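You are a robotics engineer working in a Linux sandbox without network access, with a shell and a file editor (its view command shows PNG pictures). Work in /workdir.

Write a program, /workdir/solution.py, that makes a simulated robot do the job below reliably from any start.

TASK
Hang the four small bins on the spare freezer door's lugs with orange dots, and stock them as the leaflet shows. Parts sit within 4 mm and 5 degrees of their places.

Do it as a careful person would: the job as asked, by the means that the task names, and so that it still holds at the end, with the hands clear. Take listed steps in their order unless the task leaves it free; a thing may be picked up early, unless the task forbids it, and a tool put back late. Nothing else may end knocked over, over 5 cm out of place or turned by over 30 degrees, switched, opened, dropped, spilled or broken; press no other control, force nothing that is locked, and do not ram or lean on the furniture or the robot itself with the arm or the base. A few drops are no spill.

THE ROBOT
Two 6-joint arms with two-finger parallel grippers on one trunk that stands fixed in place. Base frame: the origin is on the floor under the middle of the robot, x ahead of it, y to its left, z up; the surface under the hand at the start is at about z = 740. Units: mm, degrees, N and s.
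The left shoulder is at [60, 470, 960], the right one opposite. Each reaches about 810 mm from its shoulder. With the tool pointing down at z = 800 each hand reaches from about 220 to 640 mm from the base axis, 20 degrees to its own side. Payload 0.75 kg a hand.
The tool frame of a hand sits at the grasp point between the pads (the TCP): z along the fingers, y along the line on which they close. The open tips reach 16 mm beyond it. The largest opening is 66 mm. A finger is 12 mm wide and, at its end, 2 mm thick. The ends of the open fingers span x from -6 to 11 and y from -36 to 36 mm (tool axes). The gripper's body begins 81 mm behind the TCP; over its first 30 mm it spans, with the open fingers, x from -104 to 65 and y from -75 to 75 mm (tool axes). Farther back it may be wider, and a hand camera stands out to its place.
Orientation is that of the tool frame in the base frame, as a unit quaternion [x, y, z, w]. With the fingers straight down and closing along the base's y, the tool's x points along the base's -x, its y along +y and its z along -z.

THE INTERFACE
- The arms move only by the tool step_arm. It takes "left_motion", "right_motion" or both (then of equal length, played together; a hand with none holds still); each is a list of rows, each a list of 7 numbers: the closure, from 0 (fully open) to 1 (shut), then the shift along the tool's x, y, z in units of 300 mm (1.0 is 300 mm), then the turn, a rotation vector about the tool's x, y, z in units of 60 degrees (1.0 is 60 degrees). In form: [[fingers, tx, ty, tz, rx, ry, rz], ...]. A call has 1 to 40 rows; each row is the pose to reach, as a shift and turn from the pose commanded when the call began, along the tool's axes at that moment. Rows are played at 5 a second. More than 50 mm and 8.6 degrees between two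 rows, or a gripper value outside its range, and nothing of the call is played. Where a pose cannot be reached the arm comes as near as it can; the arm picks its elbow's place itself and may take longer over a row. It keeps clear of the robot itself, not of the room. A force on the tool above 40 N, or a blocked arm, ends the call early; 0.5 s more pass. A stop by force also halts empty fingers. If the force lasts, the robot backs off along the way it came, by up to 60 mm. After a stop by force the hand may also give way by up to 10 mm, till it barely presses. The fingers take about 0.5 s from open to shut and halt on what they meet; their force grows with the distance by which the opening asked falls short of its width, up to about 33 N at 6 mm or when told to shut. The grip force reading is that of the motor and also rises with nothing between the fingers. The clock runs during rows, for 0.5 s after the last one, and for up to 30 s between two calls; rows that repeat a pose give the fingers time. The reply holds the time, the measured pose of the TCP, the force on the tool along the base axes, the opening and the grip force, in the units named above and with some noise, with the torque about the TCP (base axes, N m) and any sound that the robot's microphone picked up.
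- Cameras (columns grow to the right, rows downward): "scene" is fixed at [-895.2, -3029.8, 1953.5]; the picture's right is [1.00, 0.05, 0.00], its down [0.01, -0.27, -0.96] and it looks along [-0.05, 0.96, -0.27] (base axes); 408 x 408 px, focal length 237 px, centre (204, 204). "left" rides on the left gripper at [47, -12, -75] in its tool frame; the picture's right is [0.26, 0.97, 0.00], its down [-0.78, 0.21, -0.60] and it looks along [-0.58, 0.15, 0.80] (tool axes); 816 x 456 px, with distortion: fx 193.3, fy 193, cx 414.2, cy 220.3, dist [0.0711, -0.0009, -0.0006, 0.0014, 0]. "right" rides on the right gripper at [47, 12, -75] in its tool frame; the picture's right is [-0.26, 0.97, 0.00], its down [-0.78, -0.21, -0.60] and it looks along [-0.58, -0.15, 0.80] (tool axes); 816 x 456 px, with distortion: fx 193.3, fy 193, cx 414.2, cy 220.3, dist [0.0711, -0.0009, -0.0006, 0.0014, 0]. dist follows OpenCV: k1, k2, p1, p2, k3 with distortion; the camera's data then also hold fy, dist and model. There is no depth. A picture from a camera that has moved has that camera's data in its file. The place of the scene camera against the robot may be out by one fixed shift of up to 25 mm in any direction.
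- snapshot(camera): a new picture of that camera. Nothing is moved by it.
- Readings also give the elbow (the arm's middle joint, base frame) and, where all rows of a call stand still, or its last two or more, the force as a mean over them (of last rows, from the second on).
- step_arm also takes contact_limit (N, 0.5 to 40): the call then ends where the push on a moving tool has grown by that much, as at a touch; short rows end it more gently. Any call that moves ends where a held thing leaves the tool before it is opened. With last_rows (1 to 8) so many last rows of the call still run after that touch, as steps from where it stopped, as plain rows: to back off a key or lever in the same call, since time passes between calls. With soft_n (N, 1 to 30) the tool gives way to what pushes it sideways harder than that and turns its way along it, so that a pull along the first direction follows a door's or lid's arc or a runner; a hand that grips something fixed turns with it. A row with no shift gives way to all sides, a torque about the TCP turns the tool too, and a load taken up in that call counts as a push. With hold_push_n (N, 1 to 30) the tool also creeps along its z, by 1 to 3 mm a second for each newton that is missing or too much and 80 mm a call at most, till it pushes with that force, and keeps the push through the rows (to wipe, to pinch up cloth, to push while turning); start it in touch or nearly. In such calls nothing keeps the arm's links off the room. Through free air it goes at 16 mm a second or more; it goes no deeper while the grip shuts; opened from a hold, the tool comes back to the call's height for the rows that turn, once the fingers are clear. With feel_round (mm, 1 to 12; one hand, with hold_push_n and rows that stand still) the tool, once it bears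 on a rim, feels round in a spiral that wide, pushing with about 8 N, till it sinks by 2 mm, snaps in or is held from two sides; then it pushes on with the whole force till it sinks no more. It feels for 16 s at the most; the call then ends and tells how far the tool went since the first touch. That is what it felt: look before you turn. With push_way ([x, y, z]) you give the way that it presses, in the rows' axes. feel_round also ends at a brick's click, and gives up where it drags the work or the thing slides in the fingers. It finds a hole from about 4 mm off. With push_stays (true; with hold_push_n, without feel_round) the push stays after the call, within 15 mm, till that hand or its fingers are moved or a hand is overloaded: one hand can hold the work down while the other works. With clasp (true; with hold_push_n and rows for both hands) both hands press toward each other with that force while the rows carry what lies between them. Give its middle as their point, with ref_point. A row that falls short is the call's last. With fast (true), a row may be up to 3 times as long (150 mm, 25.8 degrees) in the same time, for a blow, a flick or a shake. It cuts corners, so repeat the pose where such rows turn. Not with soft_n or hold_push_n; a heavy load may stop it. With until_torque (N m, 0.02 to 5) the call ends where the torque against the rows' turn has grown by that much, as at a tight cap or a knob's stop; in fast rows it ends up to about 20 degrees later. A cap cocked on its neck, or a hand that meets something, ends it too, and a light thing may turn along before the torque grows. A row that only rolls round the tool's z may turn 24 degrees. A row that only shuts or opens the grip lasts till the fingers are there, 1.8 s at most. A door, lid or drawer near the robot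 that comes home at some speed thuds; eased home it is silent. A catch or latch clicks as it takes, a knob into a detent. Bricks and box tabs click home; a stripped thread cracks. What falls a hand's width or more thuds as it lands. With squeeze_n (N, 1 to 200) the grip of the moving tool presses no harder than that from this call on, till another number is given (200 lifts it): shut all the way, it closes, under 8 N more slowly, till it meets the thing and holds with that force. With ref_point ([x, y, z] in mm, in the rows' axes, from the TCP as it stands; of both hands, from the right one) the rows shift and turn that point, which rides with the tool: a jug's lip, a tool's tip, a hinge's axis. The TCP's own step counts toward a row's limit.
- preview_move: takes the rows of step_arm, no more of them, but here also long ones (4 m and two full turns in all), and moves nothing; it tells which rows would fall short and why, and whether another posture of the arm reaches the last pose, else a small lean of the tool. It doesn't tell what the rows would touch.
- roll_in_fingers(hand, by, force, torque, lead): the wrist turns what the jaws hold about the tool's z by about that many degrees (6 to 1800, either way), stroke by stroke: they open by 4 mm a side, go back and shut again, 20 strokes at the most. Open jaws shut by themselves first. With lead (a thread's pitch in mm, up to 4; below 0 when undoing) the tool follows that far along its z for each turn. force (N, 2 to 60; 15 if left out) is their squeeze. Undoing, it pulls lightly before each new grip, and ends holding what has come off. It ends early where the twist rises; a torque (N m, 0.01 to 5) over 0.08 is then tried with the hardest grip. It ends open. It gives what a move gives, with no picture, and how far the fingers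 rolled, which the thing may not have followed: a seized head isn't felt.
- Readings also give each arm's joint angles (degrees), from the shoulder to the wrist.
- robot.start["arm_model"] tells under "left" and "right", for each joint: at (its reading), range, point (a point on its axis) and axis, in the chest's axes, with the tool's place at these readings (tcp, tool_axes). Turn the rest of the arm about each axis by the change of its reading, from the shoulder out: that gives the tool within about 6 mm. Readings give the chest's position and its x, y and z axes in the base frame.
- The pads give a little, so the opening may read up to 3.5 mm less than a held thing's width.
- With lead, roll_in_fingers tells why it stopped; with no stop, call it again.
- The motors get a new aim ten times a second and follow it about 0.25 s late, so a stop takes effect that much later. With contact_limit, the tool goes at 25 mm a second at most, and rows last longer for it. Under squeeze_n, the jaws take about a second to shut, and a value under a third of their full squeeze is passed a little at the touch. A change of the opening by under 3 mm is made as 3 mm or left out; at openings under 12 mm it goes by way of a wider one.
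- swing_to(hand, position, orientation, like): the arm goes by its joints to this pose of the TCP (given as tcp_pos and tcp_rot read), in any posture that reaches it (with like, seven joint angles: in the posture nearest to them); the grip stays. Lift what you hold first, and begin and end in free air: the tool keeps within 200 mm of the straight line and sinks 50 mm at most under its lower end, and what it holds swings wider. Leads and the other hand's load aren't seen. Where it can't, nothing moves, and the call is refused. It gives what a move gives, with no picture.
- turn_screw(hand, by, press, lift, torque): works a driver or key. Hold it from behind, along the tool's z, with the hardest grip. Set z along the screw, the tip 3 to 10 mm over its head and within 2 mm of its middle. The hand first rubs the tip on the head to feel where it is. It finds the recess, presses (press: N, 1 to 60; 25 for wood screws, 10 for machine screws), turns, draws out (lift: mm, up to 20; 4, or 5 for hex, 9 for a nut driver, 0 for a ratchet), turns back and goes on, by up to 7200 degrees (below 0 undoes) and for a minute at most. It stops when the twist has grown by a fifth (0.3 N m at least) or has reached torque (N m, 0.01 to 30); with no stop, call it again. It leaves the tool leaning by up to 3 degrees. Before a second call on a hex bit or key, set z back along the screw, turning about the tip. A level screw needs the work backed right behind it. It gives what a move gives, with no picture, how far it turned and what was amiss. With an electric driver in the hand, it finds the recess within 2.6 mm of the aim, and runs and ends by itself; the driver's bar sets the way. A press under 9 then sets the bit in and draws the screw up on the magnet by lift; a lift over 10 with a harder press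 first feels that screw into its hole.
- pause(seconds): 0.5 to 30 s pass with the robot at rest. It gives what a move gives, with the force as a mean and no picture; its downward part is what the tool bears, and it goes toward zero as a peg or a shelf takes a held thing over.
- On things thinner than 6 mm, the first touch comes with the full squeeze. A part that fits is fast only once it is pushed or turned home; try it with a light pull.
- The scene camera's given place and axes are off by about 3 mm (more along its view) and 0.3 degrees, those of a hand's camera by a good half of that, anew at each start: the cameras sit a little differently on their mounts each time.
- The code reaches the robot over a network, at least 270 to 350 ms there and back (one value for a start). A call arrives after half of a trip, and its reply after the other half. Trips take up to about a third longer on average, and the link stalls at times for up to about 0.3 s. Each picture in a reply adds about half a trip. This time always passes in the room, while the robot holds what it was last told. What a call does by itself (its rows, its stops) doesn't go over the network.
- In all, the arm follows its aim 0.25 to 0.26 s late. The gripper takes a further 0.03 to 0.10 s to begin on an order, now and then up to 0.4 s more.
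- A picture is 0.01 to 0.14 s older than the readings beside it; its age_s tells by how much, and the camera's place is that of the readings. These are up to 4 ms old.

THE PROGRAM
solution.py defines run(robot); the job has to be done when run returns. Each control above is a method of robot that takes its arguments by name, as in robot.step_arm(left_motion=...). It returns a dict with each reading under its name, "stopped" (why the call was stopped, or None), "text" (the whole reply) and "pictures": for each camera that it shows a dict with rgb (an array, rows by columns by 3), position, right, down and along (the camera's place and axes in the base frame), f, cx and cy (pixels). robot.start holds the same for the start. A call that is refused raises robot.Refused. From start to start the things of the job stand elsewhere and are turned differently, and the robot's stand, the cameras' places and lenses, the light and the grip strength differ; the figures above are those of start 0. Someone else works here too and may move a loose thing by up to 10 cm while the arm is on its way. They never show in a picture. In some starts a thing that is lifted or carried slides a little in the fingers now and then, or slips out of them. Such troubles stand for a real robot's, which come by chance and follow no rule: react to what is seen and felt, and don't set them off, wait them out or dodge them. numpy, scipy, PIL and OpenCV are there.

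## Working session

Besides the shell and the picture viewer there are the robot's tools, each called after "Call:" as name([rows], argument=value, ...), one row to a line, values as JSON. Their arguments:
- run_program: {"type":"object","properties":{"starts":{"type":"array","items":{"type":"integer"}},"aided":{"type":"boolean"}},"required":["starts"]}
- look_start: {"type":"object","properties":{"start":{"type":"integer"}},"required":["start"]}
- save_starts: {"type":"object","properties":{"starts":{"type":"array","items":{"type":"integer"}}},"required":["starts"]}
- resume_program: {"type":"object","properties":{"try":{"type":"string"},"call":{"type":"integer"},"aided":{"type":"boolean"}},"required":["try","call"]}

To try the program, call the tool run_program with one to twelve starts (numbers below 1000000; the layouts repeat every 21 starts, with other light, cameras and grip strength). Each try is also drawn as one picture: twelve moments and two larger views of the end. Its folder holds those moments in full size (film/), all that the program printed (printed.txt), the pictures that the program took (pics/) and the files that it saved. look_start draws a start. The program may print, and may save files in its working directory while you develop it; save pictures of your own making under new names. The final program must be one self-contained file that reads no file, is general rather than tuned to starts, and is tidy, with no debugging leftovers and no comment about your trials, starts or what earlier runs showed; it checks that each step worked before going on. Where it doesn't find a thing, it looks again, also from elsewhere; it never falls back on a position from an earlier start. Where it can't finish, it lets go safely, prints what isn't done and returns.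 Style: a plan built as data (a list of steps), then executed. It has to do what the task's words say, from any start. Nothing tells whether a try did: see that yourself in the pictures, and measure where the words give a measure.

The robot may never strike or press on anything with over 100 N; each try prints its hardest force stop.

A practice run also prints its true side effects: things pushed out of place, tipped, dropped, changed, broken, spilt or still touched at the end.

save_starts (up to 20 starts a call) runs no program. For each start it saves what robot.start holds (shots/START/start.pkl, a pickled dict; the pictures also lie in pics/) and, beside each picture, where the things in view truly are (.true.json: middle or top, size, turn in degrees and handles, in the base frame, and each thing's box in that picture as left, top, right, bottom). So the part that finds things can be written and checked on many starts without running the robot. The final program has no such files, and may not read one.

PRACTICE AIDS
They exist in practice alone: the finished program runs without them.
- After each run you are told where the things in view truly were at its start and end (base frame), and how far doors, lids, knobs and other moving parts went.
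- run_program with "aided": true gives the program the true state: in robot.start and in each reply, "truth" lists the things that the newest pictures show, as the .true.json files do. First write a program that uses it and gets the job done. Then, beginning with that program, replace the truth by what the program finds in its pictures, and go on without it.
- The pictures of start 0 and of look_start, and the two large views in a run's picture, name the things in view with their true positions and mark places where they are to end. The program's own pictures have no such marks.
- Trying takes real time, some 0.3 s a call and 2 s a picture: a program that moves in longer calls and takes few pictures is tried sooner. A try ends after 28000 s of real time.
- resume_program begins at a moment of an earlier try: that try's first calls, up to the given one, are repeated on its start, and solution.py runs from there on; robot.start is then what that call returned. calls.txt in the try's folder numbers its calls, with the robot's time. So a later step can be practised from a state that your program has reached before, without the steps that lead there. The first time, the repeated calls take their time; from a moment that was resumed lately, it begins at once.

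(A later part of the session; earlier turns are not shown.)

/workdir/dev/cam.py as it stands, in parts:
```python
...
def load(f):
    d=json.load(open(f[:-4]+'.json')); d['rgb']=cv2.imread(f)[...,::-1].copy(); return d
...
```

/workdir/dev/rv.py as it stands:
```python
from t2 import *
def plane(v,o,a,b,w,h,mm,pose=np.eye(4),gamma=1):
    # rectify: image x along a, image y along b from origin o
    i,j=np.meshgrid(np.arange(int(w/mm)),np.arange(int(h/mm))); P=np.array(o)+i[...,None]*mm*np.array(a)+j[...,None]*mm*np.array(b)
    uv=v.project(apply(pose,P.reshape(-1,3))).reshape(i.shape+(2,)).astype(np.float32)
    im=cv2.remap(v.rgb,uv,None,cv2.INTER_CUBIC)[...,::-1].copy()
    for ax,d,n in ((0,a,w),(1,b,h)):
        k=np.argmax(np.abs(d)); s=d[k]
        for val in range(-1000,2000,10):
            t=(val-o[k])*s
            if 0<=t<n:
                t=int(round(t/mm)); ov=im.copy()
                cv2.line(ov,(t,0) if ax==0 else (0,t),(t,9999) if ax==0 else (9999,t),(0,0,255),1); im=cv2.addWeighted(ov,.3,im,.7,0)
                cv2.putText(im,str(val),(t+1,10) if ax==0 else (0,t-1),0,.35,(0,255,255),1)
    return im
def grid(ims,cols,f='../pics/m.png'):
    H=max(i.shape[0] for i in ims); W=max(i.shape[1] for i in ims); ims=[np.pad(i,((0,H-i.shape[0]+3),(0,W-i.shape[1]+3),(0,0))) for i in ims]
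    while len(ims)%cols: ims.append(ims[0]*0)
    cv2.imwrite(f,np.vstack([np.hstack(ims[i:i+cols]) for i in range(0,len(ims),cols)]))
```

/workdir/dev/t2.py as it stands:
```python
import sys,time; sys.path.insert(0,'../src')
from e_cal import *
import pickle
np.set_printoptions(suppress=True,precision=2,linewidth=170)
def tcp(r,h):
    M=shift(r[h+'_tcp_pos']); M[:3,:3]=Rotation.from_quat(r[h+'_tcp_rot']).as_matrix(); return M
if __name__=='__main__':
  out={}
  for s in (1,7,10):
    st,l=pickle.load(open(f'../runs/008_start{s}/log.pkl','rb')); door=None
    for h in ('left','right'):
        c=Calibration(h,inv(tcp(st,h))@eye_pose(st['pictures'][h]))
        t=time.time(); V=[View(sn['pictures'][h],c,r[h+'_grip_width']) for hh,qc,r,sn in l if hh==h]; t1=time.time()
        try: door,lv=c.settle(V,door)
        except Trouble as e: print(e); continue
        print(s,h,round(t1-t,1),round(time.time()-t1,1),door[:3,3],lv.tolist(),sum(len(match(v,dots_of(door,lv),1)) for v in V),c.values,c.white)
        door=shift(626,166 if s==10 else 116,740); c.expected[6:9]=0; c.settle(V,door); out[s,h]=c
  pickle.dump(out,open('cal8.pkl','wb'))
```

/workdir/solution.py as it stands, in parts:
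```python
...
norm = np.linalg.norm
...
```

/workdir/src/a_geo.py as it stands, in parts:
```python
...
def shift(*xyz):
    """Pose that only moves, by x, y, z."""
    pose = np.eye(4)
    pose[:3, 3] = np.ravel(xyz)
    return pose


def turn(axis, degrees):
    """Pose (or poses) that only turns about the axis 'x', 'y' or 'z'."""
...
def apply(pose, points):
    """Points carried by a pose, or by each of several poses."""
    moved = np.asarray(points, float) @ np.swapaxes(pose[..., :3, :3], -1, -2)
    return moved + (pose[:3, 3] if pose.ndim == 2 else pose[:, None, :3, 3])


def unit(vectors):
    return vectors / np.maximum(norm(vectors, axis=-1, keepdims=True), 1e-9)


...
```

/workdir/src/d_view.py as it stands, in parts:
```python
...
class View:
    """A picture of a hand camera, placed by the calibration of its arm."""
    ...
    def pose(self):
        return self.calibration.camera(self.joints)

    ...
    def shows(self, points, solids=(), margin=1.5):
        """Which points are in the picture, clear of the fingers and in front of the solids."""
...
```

View /workdir/pics/m.png

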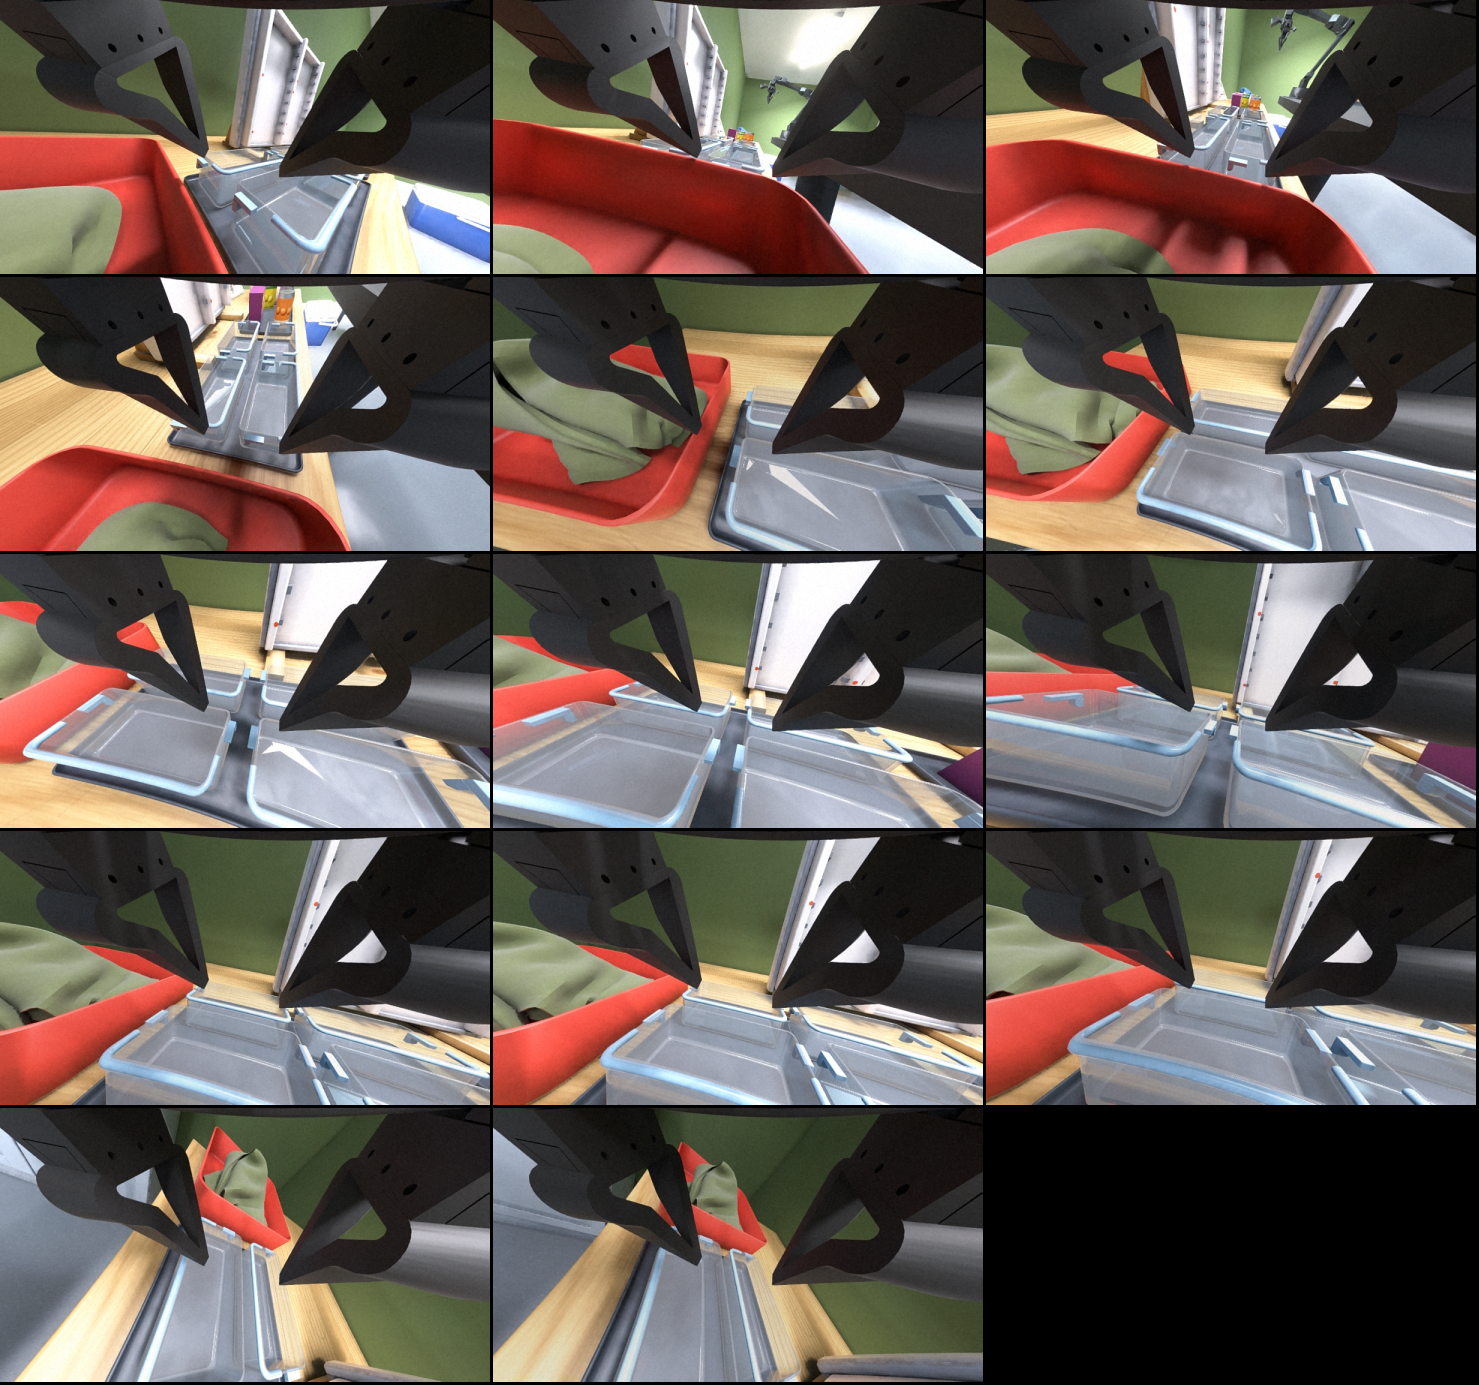

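```bash
cd /workdir/dev; cat > t4.py <<'E'
from rv import *
C=pickle.load(open('cal8.pkl','rb')); l=pickle.load(open('../runs/007_start1/log.pkl','rb'))
V=[View(sn['pictures']['left'],C[1,'left'],r['left_grip_width']) for r,sn in l]
B=shift(397,451,744)
o=[plane(V[i],(52,108,60),(0,-1,0),(-1,0,0),250,104,.32,B) for i in (5,6,7,4)]
o+=[plane(V[i],(-50,y,70),(1,0,0),(0,0,-1),105,45,.2,B) for i,y in ((4,-88),(5,-88),(7,88),(8,88))]
a=o[:4]; grid(a,2,'../pics/m.png'); grid(o[4:],2,'../pics/m2.png')
grid([cv2.imread('../pics/m.png'),cv2.imread('../pics/m2.png')],1)
E
python3 t4.py
```

```text
(no output)
```

View /workdir/pics/m.png

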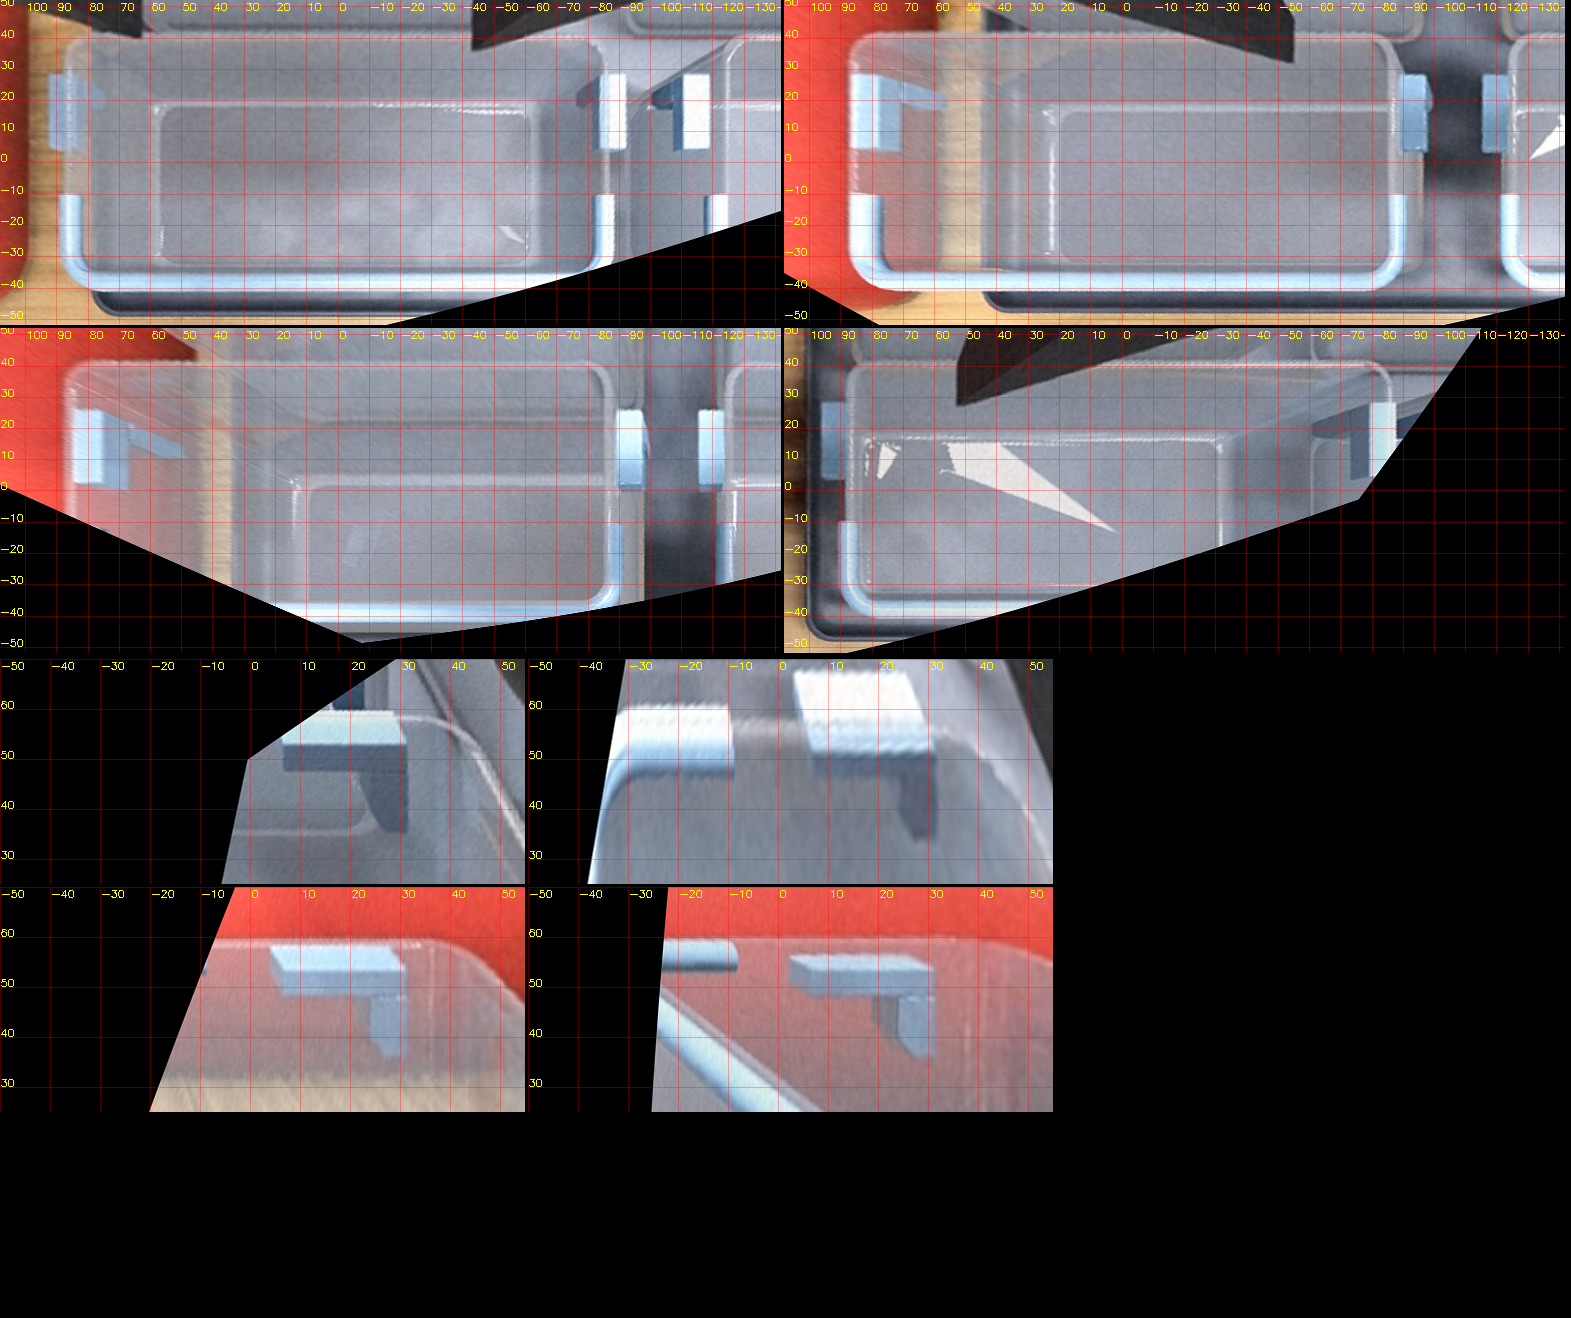

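```bash
cd /workdir/dev; cat > t4.py <<'E'
from rv import *
C=pickle.load(open('cal8.pkl','rb')); st,l=pickle.load(open('../runs/008_start10/log.pkl','rb'))
V=[View(sn['pictures'][h],C[10,h],r[h+'_grip_width']) for h,qc,r,sn in l]
B=shift(626,166,740); o=[]
for y,sg in ((198,-1),(17,1),(-17,-1)):
    c=[]
    for v in V:
        for z in LUG_HEIGHTS:
            P=apply(B,[[0,y,z],[40,y,z],[20,y,z+12]]); e=v.pose[:3,3]-P[0]
            if v.shows(P).all() and e[1]*sg>0: c.append((norm(e)/abs(unit(e)[1])**.7,z,v,e))
    c.sort(key=lambda x:x[0]); seen=[]
    for _,z,v,e in c:
        if v in seen: continue
        seen.append(v); print(y,z,e); o.append(plane(v,(-20,y,z+25),(1,0,0),(0,0,-1),75,50,.15,B))
        if len(seen)==3: break
grid(o,3)
E
python3 t4.py
```

```text
198 365.0 [-192.29  -79.57  -21.46]
198 230.0 [-187.6  -317.75   40.55]
198 275.0 [-214.78 -149.23   82.58]
17 320.0 [-196.07  167.29  -11.08]
17 365.0 [-192.29  101.43  -21.46]
17 365.0 [-236.89  130.21  -15.9 ]
-17 275.0 [-155.43 -225.76   13.76]
-17 95.0 [-195.3  -234.24  131.54]
-17 230.0 [-191.96 -262.35  140.6 ]
```

View /workdir/pics/m.png

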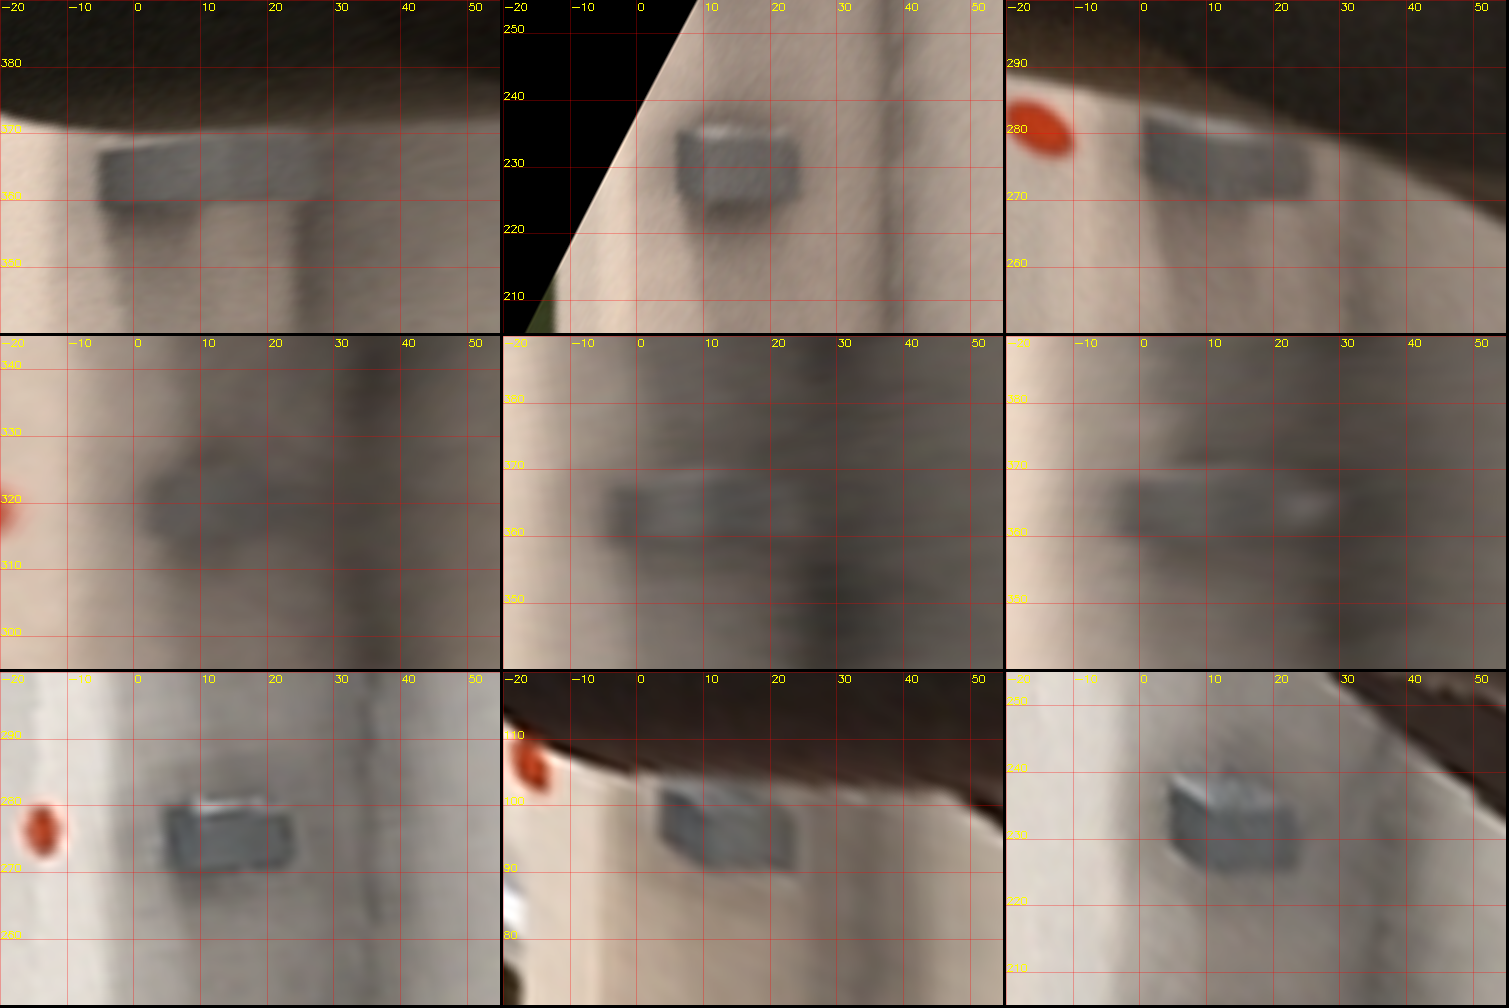

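```bash
cd /workdir/dev; cat > t4.py <<'E'
from rv import *
C=pickle.load(open('cal8.pkl','rb')); st,l=pickle.load(open('../runs/008_start1/log.pkl','rb'))
V=[View(sn['pictures'][h],C[1,h],r[h+'_grip_width']) for h,qc,r,sn in l]
o=[]
def best(P,n,f):
    c=[(f(v.pose[:3,3]-P.mean(0)),i) for i,v in enumerate(V) if v.shows(P).mean()>.74]; return [V[i] for _,i in sorted(c)[:n]]
c=np.array([399,35,744.])
for v in best(c+np.array([[0,0,0],[0,0,100],[30,0,100],[-26,0,50]]),3,lambda e:norm(e)*(1+abs(unit(e)[2]))):
    e=v.pose[:3,3]-c; print(e); B=shift(c)@turn('z',np.degrees(np.arctan2(e[1],e[0])))
    o.append(plane(v,(26,-40,125),(0,1,0),(0,0,-1),80,135,.25,B))
for B,hx,hy in ((shift(484,-243,744)@turn('z',25+90),21,38),(shift(499,-35,744)@turn('z',2+180),23,79)):
  for v in best(apply(B,[[hx,-hy,90],[hx,hy,90],[0,0,100],[hx,0,40]]),2,lambda e:norm(e)/max(unit(e)@B[:3,0],.01)):
    o.append(plane(v,(hx,-hy-10,125),(0,1,0),(0,0,-1),2*hy+20,135,.25 if hy<50 else .4,B))
grid(o[:7],4)
E
python3 t4.py
```

```text
[-26.05 -92.63 268.41]
[-54.21 231.06 217.3 ]
[ -57.17 -168.67  254.86]
```

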